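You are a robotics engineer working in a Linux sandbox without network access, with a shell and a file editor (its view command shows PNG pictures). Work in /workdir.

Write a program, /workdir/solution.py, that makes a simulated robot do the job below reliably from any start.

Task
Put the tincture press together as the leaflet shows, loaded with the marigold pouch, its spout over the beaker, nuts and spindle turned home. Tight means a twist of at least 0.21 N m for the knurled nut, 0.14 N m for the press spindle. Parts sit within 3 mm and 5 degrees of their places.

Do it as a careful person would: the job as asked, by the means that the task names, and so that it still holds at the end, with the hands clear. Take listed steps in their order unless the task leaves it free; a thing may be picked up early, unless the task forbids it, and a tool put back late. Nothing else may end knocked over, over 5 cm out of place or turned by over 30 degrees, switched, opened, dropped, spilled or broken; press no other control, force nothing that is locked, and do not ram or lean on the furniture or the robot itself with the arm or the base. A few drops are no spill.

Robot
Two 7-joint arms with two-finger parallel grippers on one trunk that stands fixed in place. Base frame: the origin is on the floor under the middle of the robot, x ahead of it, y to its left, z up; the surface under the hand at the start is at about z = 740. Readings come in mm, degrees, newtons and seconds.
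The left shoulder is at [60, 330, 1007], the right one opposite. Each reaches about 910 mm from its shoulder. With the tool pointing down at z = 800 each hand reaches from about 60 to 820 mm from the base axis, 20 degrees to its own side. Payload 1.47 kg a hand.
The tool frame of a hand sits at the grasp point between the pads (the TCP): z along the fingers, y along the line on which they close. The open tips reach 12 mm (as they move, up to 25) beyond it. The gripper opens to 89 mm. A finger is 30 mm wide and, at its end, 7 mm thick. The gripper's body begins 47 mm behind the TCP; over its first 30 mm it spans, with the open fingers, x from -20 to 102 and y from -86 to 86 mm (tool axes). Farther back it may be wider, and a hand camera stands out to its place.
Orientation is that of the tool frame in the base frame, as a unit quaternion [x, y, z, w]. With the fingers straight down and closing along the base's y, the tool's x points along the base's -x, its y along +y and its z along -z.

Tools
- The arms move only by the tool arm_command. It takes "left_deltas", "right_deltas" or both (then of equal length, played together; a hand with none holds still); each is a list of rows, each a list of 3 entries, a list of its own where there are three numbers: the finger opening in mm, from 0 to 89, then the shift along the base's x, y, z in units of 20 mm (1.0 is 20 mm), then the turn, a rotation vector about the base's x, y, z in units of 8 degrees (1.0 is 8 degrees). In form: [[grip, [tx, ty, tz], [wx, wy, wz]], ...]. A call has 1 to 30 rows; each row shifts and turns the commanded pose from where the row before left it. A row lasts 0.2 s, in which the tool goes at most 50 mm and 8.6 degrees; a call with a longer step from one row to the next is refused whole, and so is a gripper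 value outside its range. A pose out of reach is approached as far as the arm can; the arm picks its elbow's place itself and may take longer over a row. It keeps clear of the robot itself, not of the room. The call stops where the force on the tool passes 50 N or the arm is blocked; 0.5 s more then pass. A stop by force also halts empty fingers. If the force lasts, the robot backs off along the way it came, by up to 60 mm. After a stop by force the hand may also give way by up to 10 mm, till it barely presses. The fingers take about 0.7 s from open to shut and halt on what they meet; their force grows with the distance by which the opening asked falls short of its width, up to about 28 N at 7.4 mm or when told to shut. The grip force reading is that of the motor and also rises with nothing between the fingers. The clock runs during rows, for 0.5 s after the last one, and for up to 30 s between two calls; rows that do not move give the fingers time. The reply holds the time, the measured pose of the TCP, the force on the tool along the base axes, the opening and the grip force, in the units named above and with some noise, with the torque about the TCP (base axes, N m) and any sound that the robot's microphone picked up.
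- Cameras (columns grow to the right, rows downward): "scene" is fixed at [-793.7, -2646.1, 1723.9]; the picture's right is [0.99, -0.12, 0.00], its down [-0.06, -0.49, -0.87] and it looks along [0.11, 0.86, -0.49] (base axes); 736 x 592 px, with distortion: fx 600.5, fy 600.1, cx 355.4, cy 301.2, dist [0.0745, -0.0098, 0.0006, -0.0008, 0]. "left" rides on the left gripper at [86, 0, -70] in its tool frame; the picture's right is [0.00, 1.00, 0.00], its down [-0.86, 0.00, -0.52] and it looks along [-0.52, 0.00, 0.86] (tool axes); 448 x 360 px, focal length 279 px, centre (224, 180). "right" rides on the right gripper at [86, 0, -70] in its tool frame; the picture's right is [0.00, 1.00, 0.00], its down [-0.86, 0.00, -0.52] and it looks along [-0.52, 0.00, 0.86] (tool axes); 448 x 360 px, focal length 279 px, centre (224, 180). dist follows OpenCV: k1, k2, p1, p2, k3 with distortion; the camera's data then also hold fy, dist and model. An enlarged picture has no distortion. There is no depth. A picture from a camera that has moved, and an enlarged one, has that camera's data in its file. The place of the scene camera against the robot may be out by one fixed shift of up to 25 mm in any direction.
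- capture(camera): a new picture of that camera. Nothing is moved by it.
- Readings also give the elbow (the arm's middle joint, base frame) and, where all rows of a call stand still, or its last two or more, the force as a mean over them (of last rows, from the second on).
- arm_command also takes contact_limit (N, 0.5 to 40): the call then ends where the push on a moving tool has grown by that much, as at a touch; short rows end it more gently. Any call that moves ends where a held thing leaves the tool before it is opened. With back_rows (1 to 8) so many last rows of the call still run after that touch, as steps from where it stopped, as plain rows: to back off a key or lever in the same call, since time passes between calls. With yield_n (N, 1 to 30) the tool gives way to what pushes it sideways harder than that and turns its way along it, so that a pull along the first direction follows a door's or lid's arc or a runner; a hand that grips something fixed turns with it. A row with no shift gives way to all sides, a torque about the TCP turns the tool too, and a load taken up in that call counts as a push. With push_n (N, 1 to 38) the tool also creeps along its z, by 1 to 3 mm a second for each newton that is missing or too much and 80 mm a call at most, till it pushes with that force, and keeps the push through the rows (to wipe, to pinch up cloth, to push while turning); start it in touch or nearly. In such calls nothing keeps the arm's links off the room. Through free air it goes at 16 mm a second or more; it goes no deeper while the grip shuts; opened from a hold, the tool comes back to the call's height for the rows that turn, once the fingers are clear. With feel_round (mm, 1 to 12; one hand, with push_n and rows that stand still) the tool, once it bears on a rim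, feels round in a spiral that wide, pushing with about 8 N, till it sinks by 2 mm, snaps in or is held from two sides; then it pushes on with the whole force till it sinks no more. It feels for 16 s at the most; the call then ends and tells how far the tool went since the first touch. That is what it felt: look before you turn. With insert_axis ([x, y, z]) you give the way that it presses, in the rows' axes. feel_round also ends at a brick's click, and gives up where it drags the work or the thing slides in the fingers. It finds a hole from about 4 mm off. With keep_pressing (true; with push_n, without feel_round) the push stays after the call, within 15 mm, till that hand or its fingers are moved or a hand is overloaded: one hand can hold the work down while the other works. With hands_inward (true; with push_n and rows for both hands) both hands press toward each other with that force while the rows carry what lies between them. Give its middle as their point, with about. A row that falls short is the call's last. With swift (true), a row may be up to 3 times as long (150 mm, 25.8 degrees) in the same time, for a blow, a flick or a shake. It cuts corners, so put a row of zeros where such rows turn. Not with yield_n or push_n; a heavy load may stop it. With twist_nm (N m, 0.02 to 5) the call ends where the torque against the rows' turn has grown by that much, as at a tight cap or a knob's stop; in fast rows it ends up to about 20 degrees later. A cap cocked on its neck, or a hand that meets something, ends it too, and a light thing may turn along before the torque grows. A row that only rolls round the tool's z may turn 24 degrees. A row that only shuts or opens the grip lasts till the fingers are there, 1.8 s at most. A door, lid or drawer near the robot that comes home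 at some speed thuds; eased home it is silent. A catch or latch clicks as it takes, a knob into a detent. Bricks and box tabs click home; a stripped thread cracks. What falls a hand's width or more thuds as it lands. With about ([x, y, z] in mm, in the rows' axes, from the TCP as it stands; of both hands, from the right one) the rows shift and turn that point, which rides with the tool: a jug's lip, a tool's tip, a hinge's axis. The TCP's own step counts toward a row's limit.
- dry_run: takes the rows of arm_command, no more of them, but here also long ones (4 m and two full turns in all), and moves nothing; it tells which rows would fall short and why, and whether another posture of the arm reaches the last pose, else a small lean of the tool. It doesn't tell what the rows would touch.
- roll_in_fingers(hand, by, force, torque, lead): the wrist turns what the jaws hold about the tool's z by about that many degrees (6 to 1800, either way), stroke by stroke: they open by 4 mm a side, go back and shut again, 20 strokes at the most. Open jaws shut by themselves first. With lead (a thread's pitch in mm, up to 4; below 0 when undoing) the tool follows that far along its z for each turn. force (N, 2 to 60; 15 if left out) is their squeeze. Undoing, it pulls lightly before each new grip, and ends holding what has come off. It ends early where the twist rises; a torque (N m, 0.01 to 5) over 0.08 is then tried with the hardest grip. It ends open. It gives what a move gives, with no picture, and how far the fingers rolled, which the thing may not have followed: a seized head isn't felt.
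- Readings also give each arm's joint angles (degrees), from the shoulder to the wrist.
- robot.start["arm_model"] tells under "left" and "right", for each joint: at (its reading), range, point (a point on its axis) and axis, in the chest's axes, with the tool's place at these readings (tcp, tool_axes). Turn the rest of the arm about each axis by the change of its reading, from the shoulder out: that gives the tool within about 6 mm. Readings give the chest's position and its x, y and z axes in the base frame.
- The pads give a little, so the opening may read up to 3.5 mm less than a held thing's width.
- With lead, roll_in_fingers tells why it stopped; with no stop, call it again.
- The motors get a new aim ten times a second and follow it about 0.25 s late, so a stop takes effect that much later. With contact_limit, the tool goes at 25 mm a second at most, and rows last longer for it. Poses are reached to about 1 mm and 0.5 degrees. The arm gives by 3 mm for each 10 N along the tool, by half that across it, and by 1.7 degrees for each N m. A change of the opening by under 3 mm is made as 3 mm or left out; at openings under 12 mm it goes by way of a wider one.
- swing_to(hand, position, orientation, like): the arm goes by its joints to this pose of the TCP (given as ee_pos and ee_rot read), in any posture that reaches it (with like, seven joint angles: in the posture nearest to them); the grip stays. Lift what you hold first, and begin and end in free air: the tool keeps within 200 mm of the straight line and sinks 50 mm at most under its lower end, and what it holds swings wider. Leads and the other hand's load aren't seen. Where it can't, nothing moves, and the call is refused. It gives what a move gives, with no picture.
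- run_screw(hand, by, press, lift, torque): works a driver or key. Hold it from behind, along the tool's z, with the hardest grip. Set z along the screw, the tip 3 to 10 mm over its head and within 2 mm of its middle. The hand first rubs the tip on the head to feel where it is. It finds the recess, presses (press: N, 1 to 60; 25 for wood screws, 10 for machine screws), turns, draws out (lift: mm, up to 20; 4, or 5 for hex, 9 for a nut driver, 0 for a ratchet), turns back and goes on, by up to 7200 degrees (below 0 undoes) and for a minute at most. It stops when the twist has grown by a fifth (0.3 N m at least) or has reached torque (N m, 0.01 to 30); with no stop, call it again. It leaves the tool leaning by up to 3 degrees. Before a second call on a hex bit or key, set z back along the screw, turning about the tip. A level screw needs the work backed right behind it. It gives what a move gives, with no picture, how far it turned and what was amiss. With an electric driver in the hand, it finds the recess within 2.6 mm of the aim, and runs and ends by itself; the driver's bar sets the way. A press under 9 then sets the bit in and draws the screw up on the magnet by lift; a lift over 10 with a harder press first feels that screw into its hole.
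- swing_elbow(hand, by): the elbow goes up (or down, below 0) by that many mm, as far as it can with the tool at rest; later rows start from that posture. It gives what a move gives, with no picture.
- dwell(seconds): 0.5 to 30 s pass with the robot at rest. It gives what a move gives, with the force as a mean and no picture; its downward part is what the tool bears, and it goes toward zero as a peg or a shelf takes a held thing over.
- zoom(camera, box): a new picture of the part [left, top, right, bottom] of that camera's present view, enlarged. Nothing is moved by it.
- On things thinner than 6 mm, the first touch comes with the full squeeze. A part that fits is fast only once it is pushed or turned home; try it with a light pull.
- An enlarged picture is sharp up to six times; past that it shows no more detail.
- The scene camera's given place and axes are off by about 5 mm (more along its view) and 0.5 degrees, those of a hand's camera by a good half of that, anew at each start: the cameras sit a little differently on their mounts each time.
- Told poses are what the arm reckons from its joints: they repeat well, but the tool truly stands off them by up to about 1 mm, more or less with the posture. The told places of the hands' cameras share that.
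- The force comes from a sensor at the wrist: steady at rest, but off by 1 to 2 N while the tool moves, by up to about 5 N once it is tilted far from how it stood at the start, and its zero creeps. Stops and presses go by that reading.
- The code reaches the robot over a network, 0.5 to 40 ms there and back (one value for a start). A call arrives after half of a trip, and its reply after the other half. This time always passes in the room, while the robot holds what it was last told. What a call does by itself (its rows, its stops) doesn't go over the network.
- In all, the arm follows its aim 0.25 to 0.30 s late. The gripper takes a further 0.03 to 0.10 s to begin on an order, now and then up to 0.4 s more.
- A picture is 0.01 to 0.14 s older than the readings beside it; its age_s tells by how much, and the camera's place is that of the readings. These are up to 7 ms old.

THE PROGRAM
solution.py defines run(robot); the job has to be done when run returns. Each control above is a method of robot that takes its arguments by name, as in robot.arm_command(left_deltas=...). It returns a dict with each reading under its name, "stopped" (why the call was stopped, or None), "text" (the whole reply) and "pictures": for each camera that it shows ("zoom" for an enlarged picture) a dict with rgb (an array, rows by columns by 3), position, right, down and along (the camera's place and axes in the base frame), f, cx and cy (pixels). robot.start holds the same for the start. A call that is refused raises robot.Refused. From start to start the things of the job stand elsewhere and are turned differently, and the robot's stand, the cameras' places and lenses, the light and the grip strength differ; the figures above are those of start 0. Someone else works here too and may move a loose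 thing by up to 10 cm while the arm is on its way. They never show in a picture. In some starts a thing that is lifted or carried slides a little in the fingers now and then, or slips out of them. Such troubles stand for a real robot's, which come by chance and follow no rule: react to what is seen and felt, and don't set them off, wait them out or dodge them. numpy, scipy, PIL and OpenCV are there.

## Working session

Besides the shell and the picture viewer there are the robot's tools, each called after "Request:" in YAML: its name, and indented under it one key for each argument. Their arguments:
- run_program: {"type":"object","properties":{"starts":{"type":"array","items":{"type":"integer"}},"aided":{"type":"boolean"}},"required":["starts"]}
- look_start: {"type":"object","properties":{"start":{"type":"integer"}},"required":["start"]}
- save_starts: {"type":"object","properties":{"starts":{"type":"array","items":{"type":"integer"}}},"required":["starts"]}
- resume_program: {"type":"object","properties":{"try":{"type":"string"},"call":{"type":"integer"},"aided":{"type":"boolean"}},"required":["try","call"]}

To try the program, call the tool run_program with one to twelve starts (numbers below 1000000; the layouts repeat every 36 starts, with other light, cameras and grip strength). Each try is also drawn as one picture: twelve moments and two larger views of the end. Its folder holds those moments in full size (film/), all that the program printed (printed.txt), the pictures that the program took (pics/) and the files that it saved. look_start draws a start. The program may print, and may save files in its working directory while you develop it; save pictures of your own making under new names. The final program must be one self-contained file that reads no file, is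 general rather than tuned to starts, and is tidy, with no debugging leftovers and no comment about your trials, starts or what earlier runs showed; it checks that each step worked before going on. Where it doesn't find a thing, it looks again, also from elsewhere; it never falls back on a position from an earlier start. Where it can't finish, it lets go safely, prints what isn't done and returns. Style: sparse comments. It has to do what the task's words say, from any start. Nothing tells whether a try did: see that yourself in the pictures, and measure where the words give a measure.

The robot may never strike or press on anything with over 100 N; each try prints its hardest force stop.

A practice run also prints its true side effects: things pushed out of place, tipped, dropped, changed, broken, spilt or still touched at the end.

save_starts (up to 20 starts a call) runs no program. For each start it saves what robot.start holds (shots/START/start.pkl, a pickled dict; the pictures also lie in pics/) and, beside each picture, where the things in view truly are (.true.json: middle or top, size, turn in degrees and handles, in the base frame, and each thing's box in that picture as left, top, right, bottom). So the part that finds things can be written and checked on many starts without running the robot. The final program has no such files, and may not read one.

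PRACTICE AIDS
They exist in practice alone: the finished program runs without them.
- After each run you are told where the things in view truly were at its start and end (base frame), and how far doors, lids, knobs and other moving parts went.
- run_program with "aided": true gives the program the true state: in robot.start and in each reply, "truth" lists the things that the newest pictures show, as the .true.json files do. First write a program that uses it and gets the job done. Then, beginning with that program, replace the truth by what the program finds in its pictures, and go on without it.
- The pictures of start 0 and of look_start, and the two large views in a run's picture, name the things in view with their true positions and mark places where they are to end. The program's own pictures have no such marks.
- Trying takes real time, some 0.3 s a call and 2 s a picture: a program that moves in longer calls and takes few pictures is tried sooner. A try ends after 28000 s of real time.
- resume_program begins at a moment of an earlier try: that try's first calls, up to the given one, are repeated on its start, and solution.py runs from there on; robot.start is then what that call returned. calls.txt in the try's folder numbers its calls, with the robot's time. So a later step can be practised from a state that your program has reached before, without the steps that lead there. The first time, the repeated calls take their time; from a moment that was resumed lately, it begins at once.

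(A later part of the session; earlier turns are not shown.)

```bash
cd /workdir && wc -l src/* && dev/build.sh final && grep -n "DEV\|open(\|pickle\|truth" solution.py | head; cat src/h_job.py
```

```text
   110 src/a_head.py
   135 src/b_shape.py
   192 src/c_parts.py
   410 src/d_see.py
   176 src/e_arm.py
   196 src/f_plan.py
   156 src/g_bench.py
   557 src/h_job.py
    14 src/i_run.py
  1946 total
1918 solution.py
# ---------------------------------------------------------------- the job

HOVER = 65


def stood_back(tool):
    """The pose from which the camera looks nearly straight down on what was under the fingers."""
    return pose(-50 * heading(yaw_of(tool))) @ tool


class Thread:
    """A threaded part on its way home: where its axis is felt, how far it has to go and how hard it turns."""

    def __init__(self, step, part, home):
        self.step, self.part, self.pivot = step, part, np.array([*part.at[:2], home])
        self.to_go = self.length = step.sink / step.pitch * 360
        self.twists, self.passes, self.best = [], 0, 0.0

    def place(self, angle, ahead=0):
        """The part's pose, turned clockwise by angle, once it has gone on by so many more degrees."""
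        return pose(self.pivot + max(self.to_go - ahead, 0) * self.step.pitch / 360 * UP, -angle * UP)

    def done(self):
        # The pads slip over a knurl, and each slow pass draws it up a little more; the margin asked shrinks with them.
        return self.best > self.step.tight * max(1.3 - 0.04 * self.passes, 1) or self.passes > 24

    def feel(self, twist):
        self.twists.append(twist)
        self.best = max(self.best, np.mean(self.twists[-4:]))
        if sum(twist < 0.1 for twist in self.twists) > 9 or len(self.twists) > 90:
            self.passes += max(self.twists) > 0.15
            self.twists = []

    def stroke(self, arm, sweep):
        """Turns the gripped part clockwise, giving way to side forces and creeping wherever the twist rises."""
        hold, first = inverse(self.place(0)) @ arm.aim, yaw_of(arm.aim)
        angle, slack = 0.0, np.zeros(3)
        for _ in range(600):
            push = arm.force - arm.free_force
            twist = (arm.torque - arm.free_torque + np.cross(arm.tool[:3, 3] - self.pivot, push) / 1000)[2]
            log("  turn", self.to_go, angle, push, round(twist, 3), self.best, self.passes, arm.gap, self.pivot[:2], arm.tool[2, 3], bool(arm.stopped))  # DEV
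            if self.twists:
                self.feel(twist)
            else:
                ahead, across = heading(yaw_of(arm.aim)), heading(yaw_of(arm.aim) + 90)
                self.pivot += 0.08 * (push @ across) * across
                slack += apply(spin(angle), 0.08 * (push @ ahead) * ahead)
            rate, rows = (0.6, 1) if self.twists else (8, 9) if self.to_go > 200 else (1.2, 30)
            steps = [step for step in rate * np.arange(1, rows + 1) if angle + step < sweep + 0.1]
            if self.done() or not steps:
                break
            poses = [self.place(angle + step, step) @ pose(slack) @ hold for step in steps]
            if self.twists:
                arm.play(poses * 3)
            elif not arm.play(poses, twist_nm=0.1):
                self.twists = [0.0] * 4
            gone = wrap(first - angle - yaw_of(arm.aim))
            self.to_go, angle = self.to_go - gone, angle + gone
        self.twists, self.part.place = [], self.place(0)
        arm.grip(self.step.kind.width + 10)


class Job(Bench):
    def __init__(self, robot):
        super().__init__(robot)
        self.threads, self.dropped = {}, set()
        self.taps = itertools.cycle(sorted((tap for tap in grid(span(2, 1), span(2, 1)) if tap.sum() % 2 == 0), key=length)[1:])

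    def onto(self, step):
        return next(part for part in self.press if part.kind is step.onto)

    def seat(self, step):
        return self.onto(step).place @ pose(step.seat)

    def rise(self, step):
        """How far above its seat a part is brought in."""
        return max(step.depth + 25, TABLE + ROD_TOP + 20 - self.seat(step)[2, 3])

    def guides(self, step):
        """The parts that lead the step's part to its seat."""
        if step.onto is not BASE or step.kind is BEAKER:
            return [self.onto(step)]
        return [rod for rod in self.press[1:3] if length((rod.place - self.seat(step))[:2, 3]) < 100]

    def plan(self, step):
        """The part to take, how to carry it (if it can be), and whether that is to its seat or only to a better place."""
        kind, options = step.kind, []
        for part in [part for part in self.loose if part.kind is kind]:
            if upright(part.place):
                target = Station(self.arms, kind, grips_of(kind)[0], [self.seat(step)], self.prisms(but=part), 9, self.rise(step))
                cost, carry, direct = self.way(part, grips_of(kind), target, self.prisms(but=part))
                options.append((cost, part, carry, direct))
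            else:
                cost, carry = self.righting(part)
                options.append((cost + 500, part, carry, False))
        if not options:
            raise Lost(f"no {kind.name} was found")
        cost, part, carry, direct = min(options, key=lambda option: option[0])
        log("PLAN", kind.name, "direct" if direct else "RELAY", cost, carry.arm.hand, carry.width, tool_angles(carry.source @ carry.hold), tool_angles(carry.target @ carry.hold), carry.source[:3, 3], carry.target[:3, 3], lean_of(carry.source), lean_of(carry.target))  # DEV
        return part, carry if np.isfinite(cost) else None, direct

    def way(self, part, grips, target, prisms):
        """The cost of bringing the part to the target, the first carry, and whether that is the only one."""
        sources = [Station(self.arms, part.kind, grip, [part.place], prisms) for grip in grips]
        carry = best_carry(sources[0], target)
        options = [(carry.cost, carry, True)]
        if carry.cost > 120 and not (part.kind.rack and upright(part.place)):
            for place in self.free_places(part, lean_of(part.place), (part.at + self.press[0].at) / 2 - (100, 0, 0), 80):
                between = [Station(self.arms, part.kind, grip, [place], prisms) for grip in grips]
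                carry = min(map(best_carry, sources, between), key=lambda carry: carry.cost)
                options.append((carry.cost + best_carry(between[0], target).cost + 40, carry, False))
        return min(options, key=lambda option: option[0])

    def righting(self, part):
        """The cost of standing a part up again, in its rack or on the table, and the first carry."""
        kind, grips, prisms = part.kind, grips_on(part), np.vstack([self.prisms(but=part), TABLE_TOP])
        if kind.rack:
            standing = [other for other in self.loose if upright(other.place)]
            places = [rack.place for rack in self.racks if rack.kind is kind and not any(crowds(rack, other) for other in standing)]
        else:
            places = self.free_places(part, 0, (450, 0.7 * part.at[1], TABLE), 12)
        if not places:
            raise Trouble(f"there is no room to stand the {kind.name} up")
        costs, rests = map(np.array, zip(*(release(part, hold) for hold in grips[0].holds)))
        target = Station(self.arms, kind, grips[0]._replace(holds=rests @ grips[0].holds), places, prisms, 9, kind.lift + 20)
        target.costs += costs[:, None]
        cost, carry, direct = self.way(part, grips, target, prisms)
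        return cost, carry._replace(target=carry.target @ release(part, carry.hold)[1]) if direct else carry

    def free_places(self, part, tilt, near, count):
        """Places on the bare table, not far from near, where the part could rest at this tilt."""
        prisms, corners = self.prisms(but=part), part.shape.corners()
        turns = np.array([part.kind.lying(tilt, yaw, np.zeros(3)) for yaw in range(0, 360 if 10 < tilt < 170 else part.kind.period or 1, 45)])
        room = length(apply(turns[0], corners)[:, :2]).max() + (15 if upright(part.place) else 40)
        spots = self.free_table[self.free_table[:, 3] > room, :3]
        spots = spots[np.argsort(length(spots - near))]
        places = (pose(spots * (1, 1, 0))[:, None] @ turns).reshape(-1, 4, 4)
        free = (place for place in places if gaps(as_balls(apply(place, corners)), prisms).min() > 25)
        return list(itertools.islice(free, 0, 3 * count, 3))

    def shove(self, part):
        """Pushes a part that can't be carried from where it is to a freer place."""
        if part.kind.rack and upright(part.place):
            raise Trouble(f"no arm can bring the {part.kind.name} to its place")
        arm, first, shift = best_shove(self.arms, part, self.prisms(but=part), self.free_table[self.free_table[:, 3] > 70, :3])
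        log("SHOVE", arm.hand, tool_angles(first), first[:3, 3], shift, off(part))  # DEV
        arm.grip(0)
        self.go(arm, raised(first, HOVER), afresh=True)
        self.loose.remove(part)
        if arm.probe(-HOVER, 3, (0, 8)):
            arm.move([raised(arm.aim, 1)])
        first = arm.aim
        arm.play([pose(share * shift) @ first for share in np.linspace(0, 1, 25)], contact_limit=6)
        log("  shoved", first[:3, 3], arm.tool[:3, 3], arm.stopped, arm.force)  # DEV
        arm.move([first, raised(first, HOVER)])

    def follow_press(self, pictures):
        """Makes sure that the press still stands where it did; returns the little by which the pictures shift it."""
        frame = [Part(part.kind, part.place) for part in self.press[:3]]
        score = locate(frame, pictures, self.press[3:] + self.loose)
        log("frame", score, vec(inverse(self.press[0].place) @ frame[0].place)); keep(pictures[0], "frame", frame + self.press[3:])  # DEV
        if score < 0.2:
            raise Lost("the press is not where it was")
        return frame[0].place @ inverse(self.press[0].place)

    def measure_seat(self, step, carry):
        """Goes through the carry's last stretch with the hand empty; returns the seat as that hand sees it."""
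        arm, guides, radius = carry.arm, self.guides(step), max(step.kind.radius + 6, 16)
        over, entry = raised(carry.target, self.rise(step)) @ carry.hold, raised(self.seat(step), step.depth)
        turn, marks = inverse(self.seat(step)) @ carry.target, [apply(entry, grid((-radius, radius), (-radius, radius), (-20, 10)))]
        stands = [stood_back(over)]
        if len(guides) > 1:
            marks = [apply(rod.place, grid((-12, 12), (-12, 12), (ROD_TOP - 20, ROD_TOP + 10))) for rod in guides]
            stands = [stood_back(pose((rod.at - over[:3, 3]) * (1, 1, 0)) @ over) for rod in guides]
        wholes, pictures = [], []
        for stand in stands:
            self.go(arm, stand, afresh=not pictures)
            arm.grip(step.kind.width + 9)
            wholes.append(arm.capture())
            pictures += [arm.close_up(mark) for mark in marks]
        shift = self.follow_press(wholes + pictures)
        for part in self.press:
            part.place = shift @ part.place
        self.go(arm, raised(self.seat(step) @ turn, step.depth + 25) @ carry.hold)
        pictures += [arm.close_up(mark) for mark in marks]
        seen, others = [Part(guide.kind, guide.place) for guide in guides], [part for part in self.parts() if part not in guides]
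        score = min(locate([part], pictures, others, sag=1) for part in seen)
        before, after = (np.array([part.at for part in parts]) for parts in (guides, seen))
        swing = wrap(bearing(after[-1] - after[0]) - bearing(before[-1] - before[0]))
        seat = pose((after - before).mean(0)) @ self.seat(step) @ spin(swing) @ turn
        if step.onto is HEAD:
            seat = seen[0].place @ turn
        log("seat", score, vec(inverse(self.seat(step)) @ seat @ inverse(turn)), seat[:3, 3], length(after[-1] - after[0]), off(seen[0])); [keep(p, "seat", seen + others) for p in pictures]  # DEV
        if score < 0.2:
            raise Lost(f"the seat of the {step.kind.name} is not where it was")
        return seat

    def take(self, part, carry):
        """Grips the part and lifts it; False if it stands so far off that the hold should be chosen anew."""
        arm, hold, kind, others = carry.arm, carry.hold, part.kind, self.parts(but=part)
        part.place, planned = carry.source, carry.source[:3, 3]
        self.go(arm, raised(part.place @ hold, HOVER), afresh=True)
        arm.grip(carry.width + PLAY)
        pictures = [arm.close_up(part.outline(12))]
        score = locate([part], pictures, others, 9)
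        log("hover", kind.name, score, part.at - planned, off(part)); keep(pictures[0], "hover", part)  # DEV
        if kind in self.dropped and self.lies_otherwise(part, score, pictures):
            return False
        if score < 0.3:
            self.loose.remove(part)
            raise Lost(f"the {kind.name} is not where it was")
        if length(part.at - planned) > 7:
            return False
        arm.move([raised(part.place @ hold, 45)])
        if arm.probe(-45, 3.5, (0, 3)):
            if arm.tool[2, 3] > (part.place @ hold)[2, 3] + 2:
                raise Lost(f"something is in the way at the {kind.name}")
            arm.move([raised(arm.aim, 1)])
        pictures.append(arm.close_up(part.outline(5)))
        seen = Part(kind, part.place)
        score = locate([seen], pictures[1:], others, 3)
        log("low", score, seen.at - part.at, off(seen)); keep(pictures[1], "low", seen)  # DEV
        if score < 0.25 or length(seen.at - part.at) > 3:
            raise Lost(f"the {kind.name} is not where it was")
        refine([part], pictures, others, (1, 1, 1, 0, 0, part.turning), (1.5, 1, 0.6, 0.5))
        arm.grip(carry.width - kind.squeeze)
        if arm.effort < 10:
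            arm.grip(arm.opening - 3)
        grasp = inverse(hold)
        grasp[::2, 3] = apply(inverse(arm.tool), part.at)[::2]
        log("grip", arm.gap, arm.effort, arm.force, "grasp", (grasp - inverse(hold))[:3, 3], "y", apply(inverse(arm.tool), part.at)[1] - grasp[1, 3])  # DEV
        if not arm.holds(carry.width):
            arm.grip(carry.width + PLAY)
            raise Lost(f"the fingers missed the {kind.name}")
        self.loose.remove(part)
        arm.load, arm.width, arm.grasp, arm.source = part, carry.width, grasp, part.place
        if arm.probe(kind.lift, 12):
            raise Trouble(f"the {kind.name} is stuck")
        self.check_load(arm)
        return True

    def lies_otherwise(self, part, score, pictures):
        """Whether close pictures show that a part that was dropped lies otherwise than thought; if so, its pose is put right."""
        kind, others = part.kind, self.parts(but=part)
        patch = part.middle + flat_changes(14, 2)[:, :3]
        fits = [(score, part)]
        for tilt in (0, *kind.lies) if not kind.rack else ():
            if abs(tilt - lean_of(part.place)) > 10 or (tilt and score < 0.35):
                other = spot_lying(kind, tilt, patch, pictures, others, 1.5)
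                fits.append((locate([other], pictures, others, 3), other))
        log("lies", [(round(float(fit[0]), 2), round(lean_of(fit[1].place))) for fit in fits])  # DEV
        score, best = max(fits, key=lambda fit: fit[0] + 0.1 * (fit[1] is part or upright(fit[1].place)))
< truncated lines 264-285 >
...arm.grasp))
        locate_load(arm, [arm.close_up(arm.load.outline(8))])
        if kind.rack and upright(place):
            self.insert(arm, place, kind.rack.prisms(place)[:, -1].max() - place[2, 3])
        else:
            arm.move([raised(place, 25) @ inverse(arm.grasp)])
            arm.probe(-31, 3, (0, 12))
        part = self.let_go(arm)
        part.place = place
        self.loose.append(part)
        arm.move([raised(arm.aim, 45)])

    def mount(self, arm, step, seat):
        """Carries the load to the press and brings it down on its seat."""
        def over_seat(height):
            return raised(seat, height) @ inverse(arm.grasp)

        self.go(arm, stood_back(over_seat(self.rise(step))))
        self.follow_press([arm.capture()])
        self.check_load(arm)
        self.go(arm, over_seat(self.rise(step)))
        if self.rise(step) > step.depth + 25:
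            if arm.probe(step.depth + 25 - self.rise(step), 5):
                raise Trouble(f"something is in the way of the {step.kind.name}")
            self.check_load(arm)
        self.insert(arm, seat, step.depth)

    def insert(self, arm, seat, depth):
        """Brings the load down on the seat; where it stands on a rim or jams, it tries again a little to the side."""
        first = arm.grasp
        for tap in itertools.chain([(0, 0)], itertools.islice(self.taps, 12)):
            arm.settle(pose((*tap, depth + 5)) @ seat @ inverse(arm.grasp), apply(arm.grasp, (0, 0, 0)))
            arm.tare()
            log("  entry", tap, vec(inverse(raised(seat, depth + 5)) @ arm.load.place), off(arm.load))  # DEV
            if self.lower(arm, seat, depth):
                return
            if arm.probe(seat[2, 3] + depth + 15 - arm.load.at[2], 12):
                break
            self.check_load(arm)
            if length(turn_between(first, arm.grasp)) > 5:
                break
        raise Trouble(f"the {arm.load.kind.name} did not go down to its seat")

    def lower(self, arm, seat, depth):
        """Lowers the load, giving way where it rubs; False if it does not reach the seat."""
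        def height():
            return arm.load.at[2] - seat[2, 3]

        # A part that spans both rods swings in the fingers before a touch is felt, so it is watched on the way.
        watched = arm.load.kind in (PAN, BAR)
        stops, limit, given, levelled, stalls = [depth - 5, depth - 15] * watched + [-3], 3.0, np.zeros(3), 0, 0
        for _ in range(18):
            before = height()
            way = next(stop for stop in stops if stop < before - 2) - before
            touched = arm.probe(way, limit - (watched and before > depth - 3), (max(before - depth + 4, 2), 7 * (before + way < 0)))
            log("  down", height(), touched, arm.force - arm.free_force, (arm.load.at - seat[:3, 3])[:2])  # DEV
            if height() < 5.5:
                return True
            stalls, on_rim = (stalls + 1) * (before - height() < 2), height() > depth - 2.5 - 2 * watched
            arm.play([raised(arm.aim, -touched)] * 3)
            push = arm.force - arm.free_force
            log("  stall", height(), push, arm.torque - arm.free_torque)  # DEV
            if watched:
                locate_load(arm, [arm.close_up(arm.load.outline(8))])
            lean, guided = lean_of(arm.load.place) * watched, height() < depth - 12
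            if stalls > 3 or levelled + lean > (11 if guided else 2.5):
                break
            if guided and lean > 1.5:
                levelled += lean
                log("  level", lean)  # DEV
                arm.play([turned(arm.aim, np.degrees(np.cross(arm.load.place[:3, 2], UP)), arm.load.at)] * 3, contact_limit=5)
            elif length(push[:2]) > max(1.2, 0.5 * push[2]) and length(given) < 3:
                aside = np.round(unit(push * (1, 1, 0)))
                given += aside
                arm.play([pose(aside + UP) @ arm.aim] * 2)
            elif push[2] > 0.6 and on_rim:
                break
            elif push[2] > 0.6 and touched:
                limit = min(limit + 1.5, 4.5 if watched else 9)
                arm.play([raised(arm.aim, 2)] * 2)
        return False

    def leave(self, arm, step, seat):
        self.let_go(arm)
        arm.move(list(arm.within_reach(np.array([raised(arm.aim, height) for height in (30, HOVER)]))))
        if not self.confirm(arm, step.kind, raised(seat, -step.sink)):
            raise Lost(f"the {step.kind.name} does not sit in its place")

    def confirm(self, arm, kind, home):
        """Counts a part as mounted if the hand over its home, or else a little aside, sees it there."""
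        pictures = []
        for aside in (False, True):
            if aside:
                self.go(arm, stood_back(raised(arm.aim, 40)))
            part = Part(kind, home)
            pictures.append(arm.close_up(part.outline(8)))
            score = locate([part], pictures, self.parts(), 3, len(pictures) - 1)
            log("LEFT", part.kind.name, score, vec(inverse(home) @ part.place), off(part)); keep(pictures[-1], "left", [part, *self.press])  # DEV
            if score > 0.47 and length(part.at - home[:3, 3]) < 4.5:
                self.press.append(part)
                return True
        return False

    def found_seated(self, step):
        """Looks whether a part that is nowhere on the table has got to its seat after all."""
        seat = self.seat(step)
        station = Station(self.arms, step.kind, grips_of(step.kind)[0], [seat], self.prisms(), 9, self.rise(step))
        carry = best_carry(station, station)
        self.go(carry.arm, raised(carry.target @ carry.hold, HOVER), afresh=True)
        carry.arm.grip(carry.width + PLAY)
        return self.confirm(carry.arm, step.kind, seat if step.pitch else raised(seat, -step.sink))

    def fit(self, step):
        """Puts the step's part in its place; a threaded one stays in the hand."""
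        if step.onto is HEAD:
            self.find_head()
        if step.kind in self.missing() and self.found_seated(step):
            return None
        for _ in range(6):
            part, carry, direct = self.plan(step)
            if not carry:
                self.shove(part)
                raise Lost(f"the {step.kind.name} had to be pushed to a freer place")
            seat = self.measure_seat(step, carry) if direct else None
            if not self.take(part, carry):
                continue
            if direct:
                self.mount(carry.arm, step, seat)
                return None if step.pitch else self.leave(carry.arm, step, seat)
            self.set_down(carry.arm, carry.target)
            if not upright(carry.source):
                if lean_of(carry.target) < 80 and not step.kind.rack:
                    self.loose.remove(part)
                self.survey(self.overviews())
        raise Lost(f"the {step.kind.name} could not be taken")

    def centre(self, step):
        """Nudges the pouch, which lies loosely in the basket, to the middle with the tips of the shut fingers."""
        pouch, pan = self.press[-1], next(part for part in self.press if part.kind is PAN)
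        station = Station(self.arms, POUCH, pinch(0, 42.3, [(np.eye(4), 0)]), [pouch.place], self.prisms(but=pouch), 0, 105)
        carry = best_carry(station, station)
        arm, touch = carry.arm, pose(-pouch.at) @ carry.source @ carry.hold
        for look in range(6 * np.isfinite(carry.cost)):
            self.go(arm, stood_back(pose(pouch.at + (105 + 2 * look) * UP) @ touch))
            arm.grip(0)
            pictures = [arm.close_up(np.vstack([pan.outline(3), pouch.outline(3)]))]
            score = min(locate([part], pictures, self.parts(), 3) for part in (pan, pouch))
            miss = (pan.at - pouch.at) * (1, 1, 0)
            log("CENTRE", arm.hand, carry.cost, tool_angles(touch), score, miss[:2], off(pouch), off(pan), truth_of(BASKET)); keep(pictures[0], "centre", [pan, pouch])  # DEV
            if score > 0.3 and length(miss) < 1.3:
                return
            if score > 0.3 and look < 5:
                self.go(arm, pose(pouch.at + 20 * UP) @ touch)
                if arm.probe(-24, 2, (0, 8)):
                    arm.play([raised(arm.aim, -1)] * 3)
                    arm.play([pose(share * (miss + 0.7 * unit(miss))) @ arm.aim for share in (0.33, 0.67, 1, 1, 1, 1)])
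                arm.move([raised(arm.aim, 20)])
        print(f"The {step.kind.name} may lie a little off the middle of the basket.")

    def thread_of(self, step):
        if step not in self.threads:
            self.threads[step] = Thread(step, self.press[-1], self.seat(step)[2, 3] - step.sink)
        return self.threads[step]

    def start_thread(self, arm, step):
        """Gives the part that has just been set on its thread a first turn before letting go of it."""
        part, arm.load = arm.load, None
        tools = np.array([turned(arm.aim, -angle * UP, part.at) for angle in range(10, 190, 10)])
        free = np.isfinite(strain(arm, tools, part.kind.width + 10, self.prisms(), 35))
        self.press.append(part)
        arm.grip(0)
        self.thread_of(step).stroke(arm, 10 * np.argmin([*free, False]))
        arm.move([raised(arm.aim, 35)])

    def screw(self, step):
        """Turns the part that was fitted last clockwise, stroke by stroke, till it is tight."""
        for arm in self.arms:
            if arm.load:
                self.start_thread(arm, step)
        thread, part, kind = self.thread_of(step), self.press[-1], step.kind
        arm, start, sweep = best_stroke(self.arms, Part(kind, pose(thread.pivot)), self.prisms(but=part))
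        hold = pose(-thread.pivot) @ start
        self.go(arm, raised(thread.place(0) @ hold, 35), afresh=True)
        arm.grip(kind.width + 10)
        seen, pictures = Part(kind, thread.place(0)), [arm.close_up(part.outline(12))]
        score, first = locate([seen], pictures, self.parts(but=part), 6), 0
        lean = seen.at - thread.place(0)[:3, 3]
        log("SCREW", arm.hand, tool_angles(start), sweep, score, lean, off(seen)); keep(pictures[0], "screw", [seen, *self.press[:-1]])  # DEV
        if score < 0.25:
            raise Trouble(f"the {kind.name} does not sit on its thread")
        if length(lean) < 3.5:
            thread.pivot += lean
        else:
            # Fingers that close along the lean set it upright.
            first = min(range(0, sweep, 10), key=lambda angle: abs(lean @ heading(yaw_of(start) - angle)))
            arm.grip(kind.width + 20)
        self.go(arm, raised(thread.place(first) @ hold, 30))
        if arm.probe(-30, 4):
            raise Trouble(f"the fingers can't get round the {kind.name}")
        for _ in range(120):
            arm.tare()
            arm.grip(0)
            if not arm.holds(kind.width):
                raise Trouble(f"the fingers missed the {kind.name}")
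            thread.stroke(arm, sweep - first)
            if thread.done():
                log("TIGHT", kind.name, thread.best, thread.passes, thread.to_go)  # DEV
                verdict = "tight" if thread.best >= step.tight else "perhaps not tight"
                print(f"The {kind.name} is {verdict} at {thread.best:.2f} N m.")
                return arm.move([raised(arm.aim, 35)])
            if thread.to_go < -600 and not thread.passes:
                thread.to_go = thread.length
                break
            back, first = (yaw_of(start) - yaw_of(arm.aim) + 30) % 360 - 30, 0
            arm.move([thread.place(angle) @ hold for angle in np.linspace(back, 0, 2 + int(abs(back) / 8.3))[1:]])
        raise Trouble(f"the {kind.name} does not get tight")

    def find_head(self):
        """Measures how the square on top of the spindle is turned."""
        self.press = [part for part in self.press if part.kind is not HEAD]
        spindle = next(part for part in self.press if part.kind is SPINDLE)
        head, arm, pictures = Part(HEAD, raised(spindle.place, 99)), min(self.arms, key=lambda arm: arm.aim[2, 3]), []
        out = bearing(head.at - arm.shoulder)
        for yaw in (out - 70, out + 70):
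            self.go(arm, tool_pose(head.at + 75 * UP - 25 * heading(yaw), yaw, 15))
            pictures.append(arm.close_up(head.outline(12)))
        locate([spindle], pictures, self.parts(), sag=1)
        head.place = raised(spindle.place, 99)
        face(head, pictures, 0.4)
        refine([head], pictures, self.parts(), (0.3, 0.3, 0.3, 0, 0, 3), (0.8, 0.5, 0.4))
        log("HEAD", rating([head], pictures, self.parts()), yaw_of(head.place), off(spindle)); [keep(p, "head", [spindle, head]) for p in pictures]  # DEV
        self.press.append(head)

    def withdraw(self, arm):
        """Frees a hand: it rises slowly till it is clear, and puts back what it holds."""
        if not arm.load:
            arm.grip(max(arm.opening, arm.gap + 8 * (arm.opening < arm.gap - 1)))
        lowest = arm.load.at[2] if arm.load else arm.tool[2, 3] - 25
        at_press = any(length((arm.tool[:3, 3] - base.at)[:2]) < 130 for base in self.press[:1])
        if arm.probe(max(0, (TABLE + ROD_TOP + 20 if at_press else TABLE + 60) - lowest), 12) and arm.load:
            self.loose.append(self.let_go(arm))
            self.withdraw(arm)
            raise Lost(f"the {self.loose[-1].kind.name} was let go where it stuck")
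        if arm.load:
            self.set_down(arm, arm.source)

    def persist(self, action, step):
        """Does the action; after trouble it frees the hands, looks anew if need be, and begins again."""
        trouble = None
        for _ in range(8):
            try:
                if trouble:
                    for arm in self.arms:
                        self.withdraw(arm)
                    if isinstance(trouble, Lost):
                        self.dropped.add(step.kind)
                        self.survey(self.overviews())
                return action(step)
            except (Trouble, self.robot.Refused) as new:
                log("TROUBLE", repr(new), [a.tool[:3, 3] for a in self.arms], truth_of(step.kind))  # DEV
                print(f"Setback: {new}.")
                trouble = new
        raise trouble

    def carry_out(self, step):
        self.persist(self.fit, step)
        if step.kind is POUCH:
            self.persist(self.centre, step)
        if step.pitch:
            self.persist(self.screw, step)

    def unload(self, arm):
        """Lowers what a hand still holds till it rests on something, and lets go."""
        if arm.load:
            arm.probe(TABLE - 5 - arm.load.at[2], 3)
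            self.loose.append(self.let_go(arm))
            self.withdraw(arm)

    def clear_hands(self):
        for action, arm in itertools.product((self.withdraw, self.unload, self.park), self.arms):
            try:
                action(arm)
            except (Trouble, self.robot.Refused) as trouble:
                print(f"While putting the {arm.hand} hand away: {trouble}.")
```

```bash
cd /workdir && cat src/i_run.py src/f_plan.py
```

```text
def run(robot):
    job, steps = Job(robot), list(LEAFLET)
    try:
        job.get_ready()
        while steps:
            job.carry_out(steps[0])
            del steps[0]
        print("The press is put together.")
    except Exception as trouble:
        print(f"Stopped: {trouble}. Not done: {', '.join(step.kind.name for step in steps)}.")
    finally:
        job.clear_hands()
# ---------------------------------------------------------------- room to move

def gaps(balls, prisms, give=0.0):
    """The distance from each ball (x, y, z, radius) to each upright prism, whose top is taken lower by give."""
    x, y, yaw, half_x, half_y, radius, bore, top = prisms.T.astype(np.float32)
    balls = balls.astype(np.float32)[..., None]
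    dx, dy = balls[..., 0, :] - x, balls[..., 1, :] - y
    cos, sin = np.cos(np.radians(yaw)), np.sin(np.radians(yaw))
    across = np.hypot(np.maximum(abs(dx * cos + dy * sin) - half_x, 0), np.maximum(abs(dy * cos - dx * sin) - half_y, 0))
    across = np.maximum(np.maximum(across - radius, bore - across), 0)
    return np.hypot(across, np.maximum(balls[..., 2, :] - top + give, 0)) - balls[..., 3, :]


def as_balls(points):
    return np.column_stack([points, np.zeros(len(points))])


def block(x0, x1, y0, y1, top):
    return [(x0 + x1) / 2, (y0 + y1) / 2, 0, abs(x1 - x0) / 2, abs(y1 - y0) / 2, 0, 0, top]


TABLE_TOP = block(0, 1200, -800, 800, TABLE + 2)


def clearance(arm, tools, balls, prisms, give=0.0):
    """For each pose and each prism near by, the least distance from the balls that the tool carries and from the forearm."""
    _, wrist, elbow = arm.posture(tools)
    links = wrist[:, None] + np.array([0, 0.25, 0.5])[:, None] * (elbow - wrist)[:, None]
    centres = np.concatenate([apply(tools, balls[:, :3]), links], 1)
    radii = np.broadcast_to(np.append(balls[:, 3], [60, 55, 55])[:, None], (*centres.shape[:2], 1))
    balls = np.concatenate([centres, radii], -1)
    near = gaps(balls[:, ::5].reshape(-1, 4), prisms).min(0) < 120
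    near[0] = True
    return np.vstack([gaps(batch, prisms[near], give).min(1) for batch in np.array_split(balls, 1 + len(tools) // 40)])


def route(arm, goal, prisms):
    """Poses that lead up, across and down to the goal, as low as the prisms allow, and less tilted aloft if need be."""
    balls = gripper_balls(max(arm.gap, arm.opening))
    if arm.load:
        balls = np.vstack([balls, as_balls(apply(arm.grasp, arm.load.shape.corners()))])
    start, end = arm.coordinates(arm.aim), arm.coordinates(goal)
    for most, height in grid((90, 30), np.arange(min(start[2], end[2]), 1220, 20)):
        corners = np.array([start, start, end, end])
        corners[1:3, 2] = np.maximum(corners[1:3, 2], height)
        corners[1:3, 4] = np.clip(corners[1:3, 4], -most, most)
        legs = [np.linspace(a, b, 1 + int(np.ceil(max(length((b - a)[:3]) / 44, length((b - a)[3:]) / 7.8))))
                for a, b in itertools.pairwise(corners)]
        path, across = np.vstack(legs), np.repeat([False, True, False], [len(leg) for leg in legs])
        tools = arm.within_reach(tool_pose(path[:, :3], *path[:, 3:].T))
        crooked = (length(tools[:, :3, 3] - path[:, :3]) > 3) | (most < 90)
        free = clearance(arm, tools, balls, prisms).min(1)
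        aloft = apply(tools[across], balls[:, :3])[..., 2].min() > TABLE + (80 if arm.load else 135)
        if aloft and free[across].min() > 18 and (free[crooked] > 8).all() and arm.posture(tools)[0].min() > -3:
            return list(tools[np.append(length(np.diff(path, axis=0)) > 0.01, True)])
    raise Trouble(f"the {arm.hand} arm has no free way")


# ---------------------------------------------------------------- choosing a hold

Grip = collections.namedtuple("Grip", "width holds costs")
PLAY = 16  # by which the fingers are wider than a part when they come down round it
TILTS = (-20, -10, 0, 5, 10, 15, 20, 25, 30, 36, 42)


def pinch(width, low, ways, tilts=TILTS, gain=4):
    """The poses of the tool, in a part's frame, that hold it about the axis of each way (a pose and its cost)."""
    holds, costs = [], []
    for tilt in tilts:
        # The pads' lower corner stays at the height low, and the axis crosses their end up to gain higher.
        inset = np.clip(gain / np.tan(np.radians(max(abs(tilt), 1))), gain + 1, 15) * (1 if tilt >= 0 else -1)
        hold = tool_pose((-inset, 0, low), 0, tilt) @ pose((15 * np.sign(inset), 0, -finger_reach(width)))
        holds += [way @ hold for way, _ in ways]
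        costs += [cost + (tilt / 10) ** 2 * (2 if tilt < 0 else 1) for _, cost in ways]
    return Grip(width, np.array(holds), np.array(costs))


@functools.cache
def grips_of(kind):
    """The ways to grip a kind; only the first is sure enough to mount it."""
    if kind is PAN:
        ways = [(spin(angle) @ pose((48.6, 0, 0)) @ spin(turn), 0) for angle in (0, 25, 50, 130, 150, -150, -130, -50, -25) for turn in (90, -90)]
        grip = pinch(kind.width, kind.low, ways, (-10, -5, 0, 5, 10, 15))
        return [grip._replace(costs=grip.costs + [abs(tool_angles(hold)[1]) for hold in grip.holds])]
    if kind is BAR:
        sides = [(pose((0, along, 0)) @ spin(90), abs(along) / 3) for along in (0, -25, 25)]
        return [pinch(kind.width, kind.low, sides), pinch(23.7, 17.3, [(spin(angle), 20) for angle in range(0, 180, 20)], gain=1.5)]
    return [pinch(kind.width, kind.low, [(np.eye(4), 0)])]


def waist_grip(part, height, width):
    """The ways to grip a part that has tipped over, at this height of its own, with the pads' lower corner."""
    waist, holds, costs = apply(part.place, height * UP), [], []
    inset = np.clip((waist[2] - TABLE - 2) / 1.42, 2.5, 12)
    for side, tilt in grid((-90, 90), np.arange(-30, 61, 10)):
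        tool = tool_pose(waist, bearing(part.place[:3, 1]) + side, tilt)
        holds.append(inverse(part.place) @ tool @ pose((np.sign(tilt) * (15 - inset), 0, inset - finger_reach(width))))
        costs.append((tilt / 20) ** 2)
    return Grip(width, np.array(holds), np.array(costs))


def grips_on(part):
    """The ways to grip a part as it stands or lies."""
    return grips_of(part.kind) if upright(part.place) else [waist_grip(part, *waist) for waist in part.kind.waists]


def release(part, hold):
    """The cost of letting go a tipped part that is held so, and its pose then: as upright and as low as the hand allows."""
    kind, balls, options = part.kind, gripper_balls(part.kind.waists[0][1]), []
    for tilt in [0] + [tilt for tilt in (30, 60, 75) if tilt < lean_of(part.place) - 55 and not kind.rack]:
        T = pose(turn=(0, tilt, 0))
        foot = apply(T, kind.shape.corners())[:, 2].min()
        hand = (apply(T @ hold, balls[:, :3])[:, 2] - balls[:, 3]).min() - 8
        drop = 0 if kind.rack else max(foot - hand, 0)
        options.append((drop + tilt / 2, raised(T, drop - foot)))
    return min(options, key=lambda option: option[0])


def strain(arm, tools, gap, prisms, rise):
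    """What each of these poses costs for being near things or near the end of the reach, also when raised by rise."""
    flat = tools.reshape(-1, 4, 4)
    room = np.minimum(arm.posture(flat)[0], arm.posture(raised(flat, rise))[0])
    turn = wrap(yaw_of(flat) - bearing(flat[:, :3, 3] - arm.shoulder))
    able = (room > 6) & (np.abs(turn) < 150) & (arm.side * flat[:, 1, 3] > -260) & (flat[:, 2, 2] < -0.15)
    cost = np.full(len(flat), np.inf)
    if able.any():
        free = np.maximum(clearance(arm, flat[able], gripper_balls(gap), prisms, 4), 0.1)
        cramped = np.where(free.min(1) > 3.5, (300 / free ** 2).sum(1), np.inf)
        cost[able] = cramped + 150 / (room[able] + 5) + (turn[able] / 80) ** 2
    return cost.reshape(tools.shape[:-2])


class Station:
    """Places where a part is taken or left, with the strain of each arm, hold and turn of the part there."""

    def __init__(self, arms, kind, grip, places, prisms, play=PLAY, rise=None):
        turns = spin(np.arange(0, 360 if abs(places[0][2, 2]) > 0.9 else 1, kind.period or 10))
        self.arms, self.grip, self.places = arms, grip, np.vstack([place @ turns for place in places])
        tools = self.places @ grip.holds[:, None]
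        self.costs = np.array([strain(arm, tools, grip.width + play, prisms, rise or kind.lift) for arm in arms])


Carry = collections.namedtuple("Carry", "cost arm width hold source target")


def best_carry(source, target):
    """The cheapest way to bring a part from one station to another."""
    total = source.costs.min(2) + target.costs.min(2) + source.grip.costs
    arm, hold = best = np.unravel_index(total.argmin(), total.shape)
    ends = [end.places[end.costs[best].argmin()] for end in (source, target)]
    return Carry(total[best], source.arms[arm], source.grip.width, source.grip.holds[hold], *ends)


def best_shove(arms, part, prisms, spots):
    """The arm, the starting pose and the shift with which shut fingers push a part toward the roomiest of the spots."""
    all_round = tool_pose(spots[:, None] + 30 * UP, span(90, 45), 15)
    spots = spots[np.min([strain(arm, all_round, 60, prisms, 45).max(1) for arm in arms], 0) < 60]
    middle, corners = np.array([*part.middle[:2], TABLE]), apply(part.place, part.shape.corners()) * (1, 1, 0)
    tips = pinch(0, 4, [(spin(yaw), 0) for yaw in range(0, 360, 30)], range(-15, 61, 15))
    options = [(np.inf, None, None, None)]
    for way in heading(np.arange(0, 360, 20)) if len(spots) else ():
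        behind = pose(middle - np.outer(np.arange(10, 140, 4), way)) @ tips.holds[:, None]
        clear = clearance(arms[0], np.vstack(behind), gripper_balls(0), part.shape.prisms(part.place)).min(1) > 6
        clear = clear.reshape(len(behind), -1)
        firsts, shifts = behind[clear & (clear.cumsum(1) == 1)], np.outer(np.arange(0, 121, 20), way)
        moves = pose(np.maximum(length(shifts) - 8, 0)[:, None] * way)
        room = np.array([gaps(as_balls(points), prisms).min() for points in apply(moves, corners)])
        ends = [Station(arms, part.kind, grip, moves @ part.place, np.vstack([prisms, TABLE_TOP])) for grip in grips_on(part)]
        after = np.min([end.costs.min((0, 1)).reshape(len(moves), -1).min(1) for end in ends], 0)
        after = np.minimum(after, 150) + length(apply(moves, middle[None]) - spots).min(1)
        after[(np.minimum.accumulate(room) < min(room[0] - 1, 4)) | (length(shifts) == 0)] = np.inf
        for arm in arms:
            costs = after + 0.2 * np.maximum.accumulate(strain(arm, pose(shifts) @ firsts[:, None], 0, prisms, 65), 1)
            first, shift = np.unravel_index(costs.argmin(), costs.shape)
            options.append((costs.min(), arm, firsts[first], shifts[shift]))
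    cost, *shove = min(options, key=lambda option: option[0])
    if np.isinf(cost):
        raise Trouble(f"no arm can get at the {part.kind.name}")
    return shove


def best_stroke(arms, part, prisms):
    """The arm, the starting pose and the clockwise sweep with which a threaded part is turned best."""
    _, holds, costs = grips_of(part.kind)[0]
    tools = pose(part.at) @ spin(np.arange(360, 0, -10)) @ holds[:, None]
    first = worst = np.array([strain(arm, tools, part.kind.width + 10, prisms, 35) for arm in arms]) + costs[:, None]
    totals = []
    for steps in range(1, 22):
        worst = np.maximum(worst, np.roll(first, -steps, 2))
        totals.append(worst + 400 / steps)
    steps, arm, *start = np.unravel_index(np.argmin(totals), np.shape(totals))
    if np.isinf(np.min(totals)):
        raise Trouble(f"no arm can turn the {part.kind.name}")
    return arms[arm], tools[tuple(start)], 10 * (steps + 1)
```

```bash
cd /workdir && cp solution.py dev/final_v2.py && diff dev/final_v1.py dev/final_v2.py | head -150; python -m pyflakes solution.py 2>/dev/null | head; md5sum solution.py
```

```text
1038a1039,1041
> TABLE_TOP = block(0, 1200, -800, 800, TABLE + 2)
> 
> 
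1115a1119,1123
> def grips_on(part):
>     """The ways to grip a part as it stands or lies."""
>     return grips_of(part.kind) if upright(part.place) else [waist_grip(part, *waist) for waist in part.kind.waists]
> 
> 
1162a1171,1198
> def best_shove(arms, part, prisms, spots):
>     """The arm, the starting pose and the shift with which shut fingers push a part toward the roomiest of the spots."""
>     all_round = tool_pose(spots[:, None] + 30 * UP, span(90, 45), 15)
>     spots = spots[np.min([strain(arm, all_round, 60, prisms, 45).max(1) for arm in arms], 0) < 60]
>     middle, corners = np.array([*part.middle[:2], TABLE]), apply(part.place, part.shape.corners()) * (1, 1, 0)
>     tips = pinch(0, 4, [(spin(yaw), 0) for yaw in range(0, 360, 30)], range(-15, 61, 15))
>     options = [(np.inf, None, None, None)]
>     for way in heading(np.arange(0, 360, 20)) if len(spots) else ():
>         behind = pose(middle - np.outer(np.arange(10, 140, 4), way)) @ tips.holds[:, None]
>         clear = clearance(arms[0], np.vstack(behind), gripper_balls(0), part.shape.prisms(part.place)).min(1) > 6
>         clear = clear.reshape(len(behind), -1)
>         firsts, shifts = behind[clear & (clear.cumsum(1) == 1)], np.outer(np.arange(0, 121, 20), way)
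>         moves = pose(np.maximum(length(shifts) - 8, 0)[:, None] * way)
>         room = np.array([gaps(as_balls(points), prisms).min() for points in apply(moves, corners)])
>         ends = [Station(arms, part.kind, grip, moves @ part.place, np.vstack([prisms, TABLE_TOP])) for grip in grips_on(part)]
>         after = np.min([end.costs.min((0, 1)).reshape(len(moves), -1).min(1) for end in ends], 0)
>         after = np.minimum(after, 150) + length(apply(moves, middle[None]) - spots).min(1)
>         after[(np.minimum.accumulate(room) < min(room[0] - 1, 4)) | (length(shifts) == 0)] = np.inf
>         for arm in arms:
>             costs = after + 0.2 * np.maximum.accumulate(strain(arm, pose(shifts) @ firsts[:, None], 0, prisms, 65), 1)
>             first, shift = np.unravel_index(costs.argmin(), costs.shape)
>             options.append((costs.min(), arm, firsts[first], shifts[shift]))
>     cost, *shove = min(options, key=lambda option: option[0])
>     if np.isinf(cost):
>         raise Trouble(f"no arm can get at the {part.kind.name}")
>     return shove
> 
> 
1416c1452
<         """The part to take, how to carry it, and whether that is to its seat or only to a better place."""
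---
>         """The part to take, how to carry it (if it can be), and whether that is to its seat or only to a better place."""
1429,1431c1465
<         if np.isinf(cost):
<             raise Trouble(f"no arm can bring the {kind.name} to its place")
<         return part, carry, direct
---
>         return part, carry if np.isfinite(cost) else None, direct
1447,1448c1481
<         kind, grips = part.kind, [waist_grip(part, *waist) for waist in part.kind.waists]
<         prisms = np.vstack([self.prisms(but=part), block(0, 1200, -800, 800, TABLE + 2)])
---
>         kind, grips, prisms = part.kind, grips_on(part), np.vstack([self.prisms(but=part), TABLE_TOP])
1472a1506,1519
>     def shove(self, part):
>         """Pushes a part that can't be carried from where it is to a freer place."""
>         if part.kind.rack and upright(part.place):
>             raise Trouble(f"no arm can bring the {part.kind.name} to its place")
>         arm, first, shift = best_shove(self.arms, part, self.prisms(but=part), self.free_table[self.free_table[:, 3] > 70, :3])
>         arm.grip(0)
>         self.go(arm, raised(first, HOVER), afresh=True)
>         self.loose.remove(part)
>         if arm.probe(-HOVER, 3, (0, 8)):
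>             arm.move([raised(arm.aim, 1)])
>         first = arm.aim
>         arm.play([pose(share * shift) @ first for share in np.linspace(0, 1, 25)], contact_limit=6)
>         arm.move([first, raised(first, HOVER)])
> 
1698a1746,1748
>             if not carry:
>                 self.shove(part)
>                 raise Lost(f"the {step.kind.name} had to be pushed to a freer place")
94ab78e8864caf5f6589d42caa647fd5  solution.py
```

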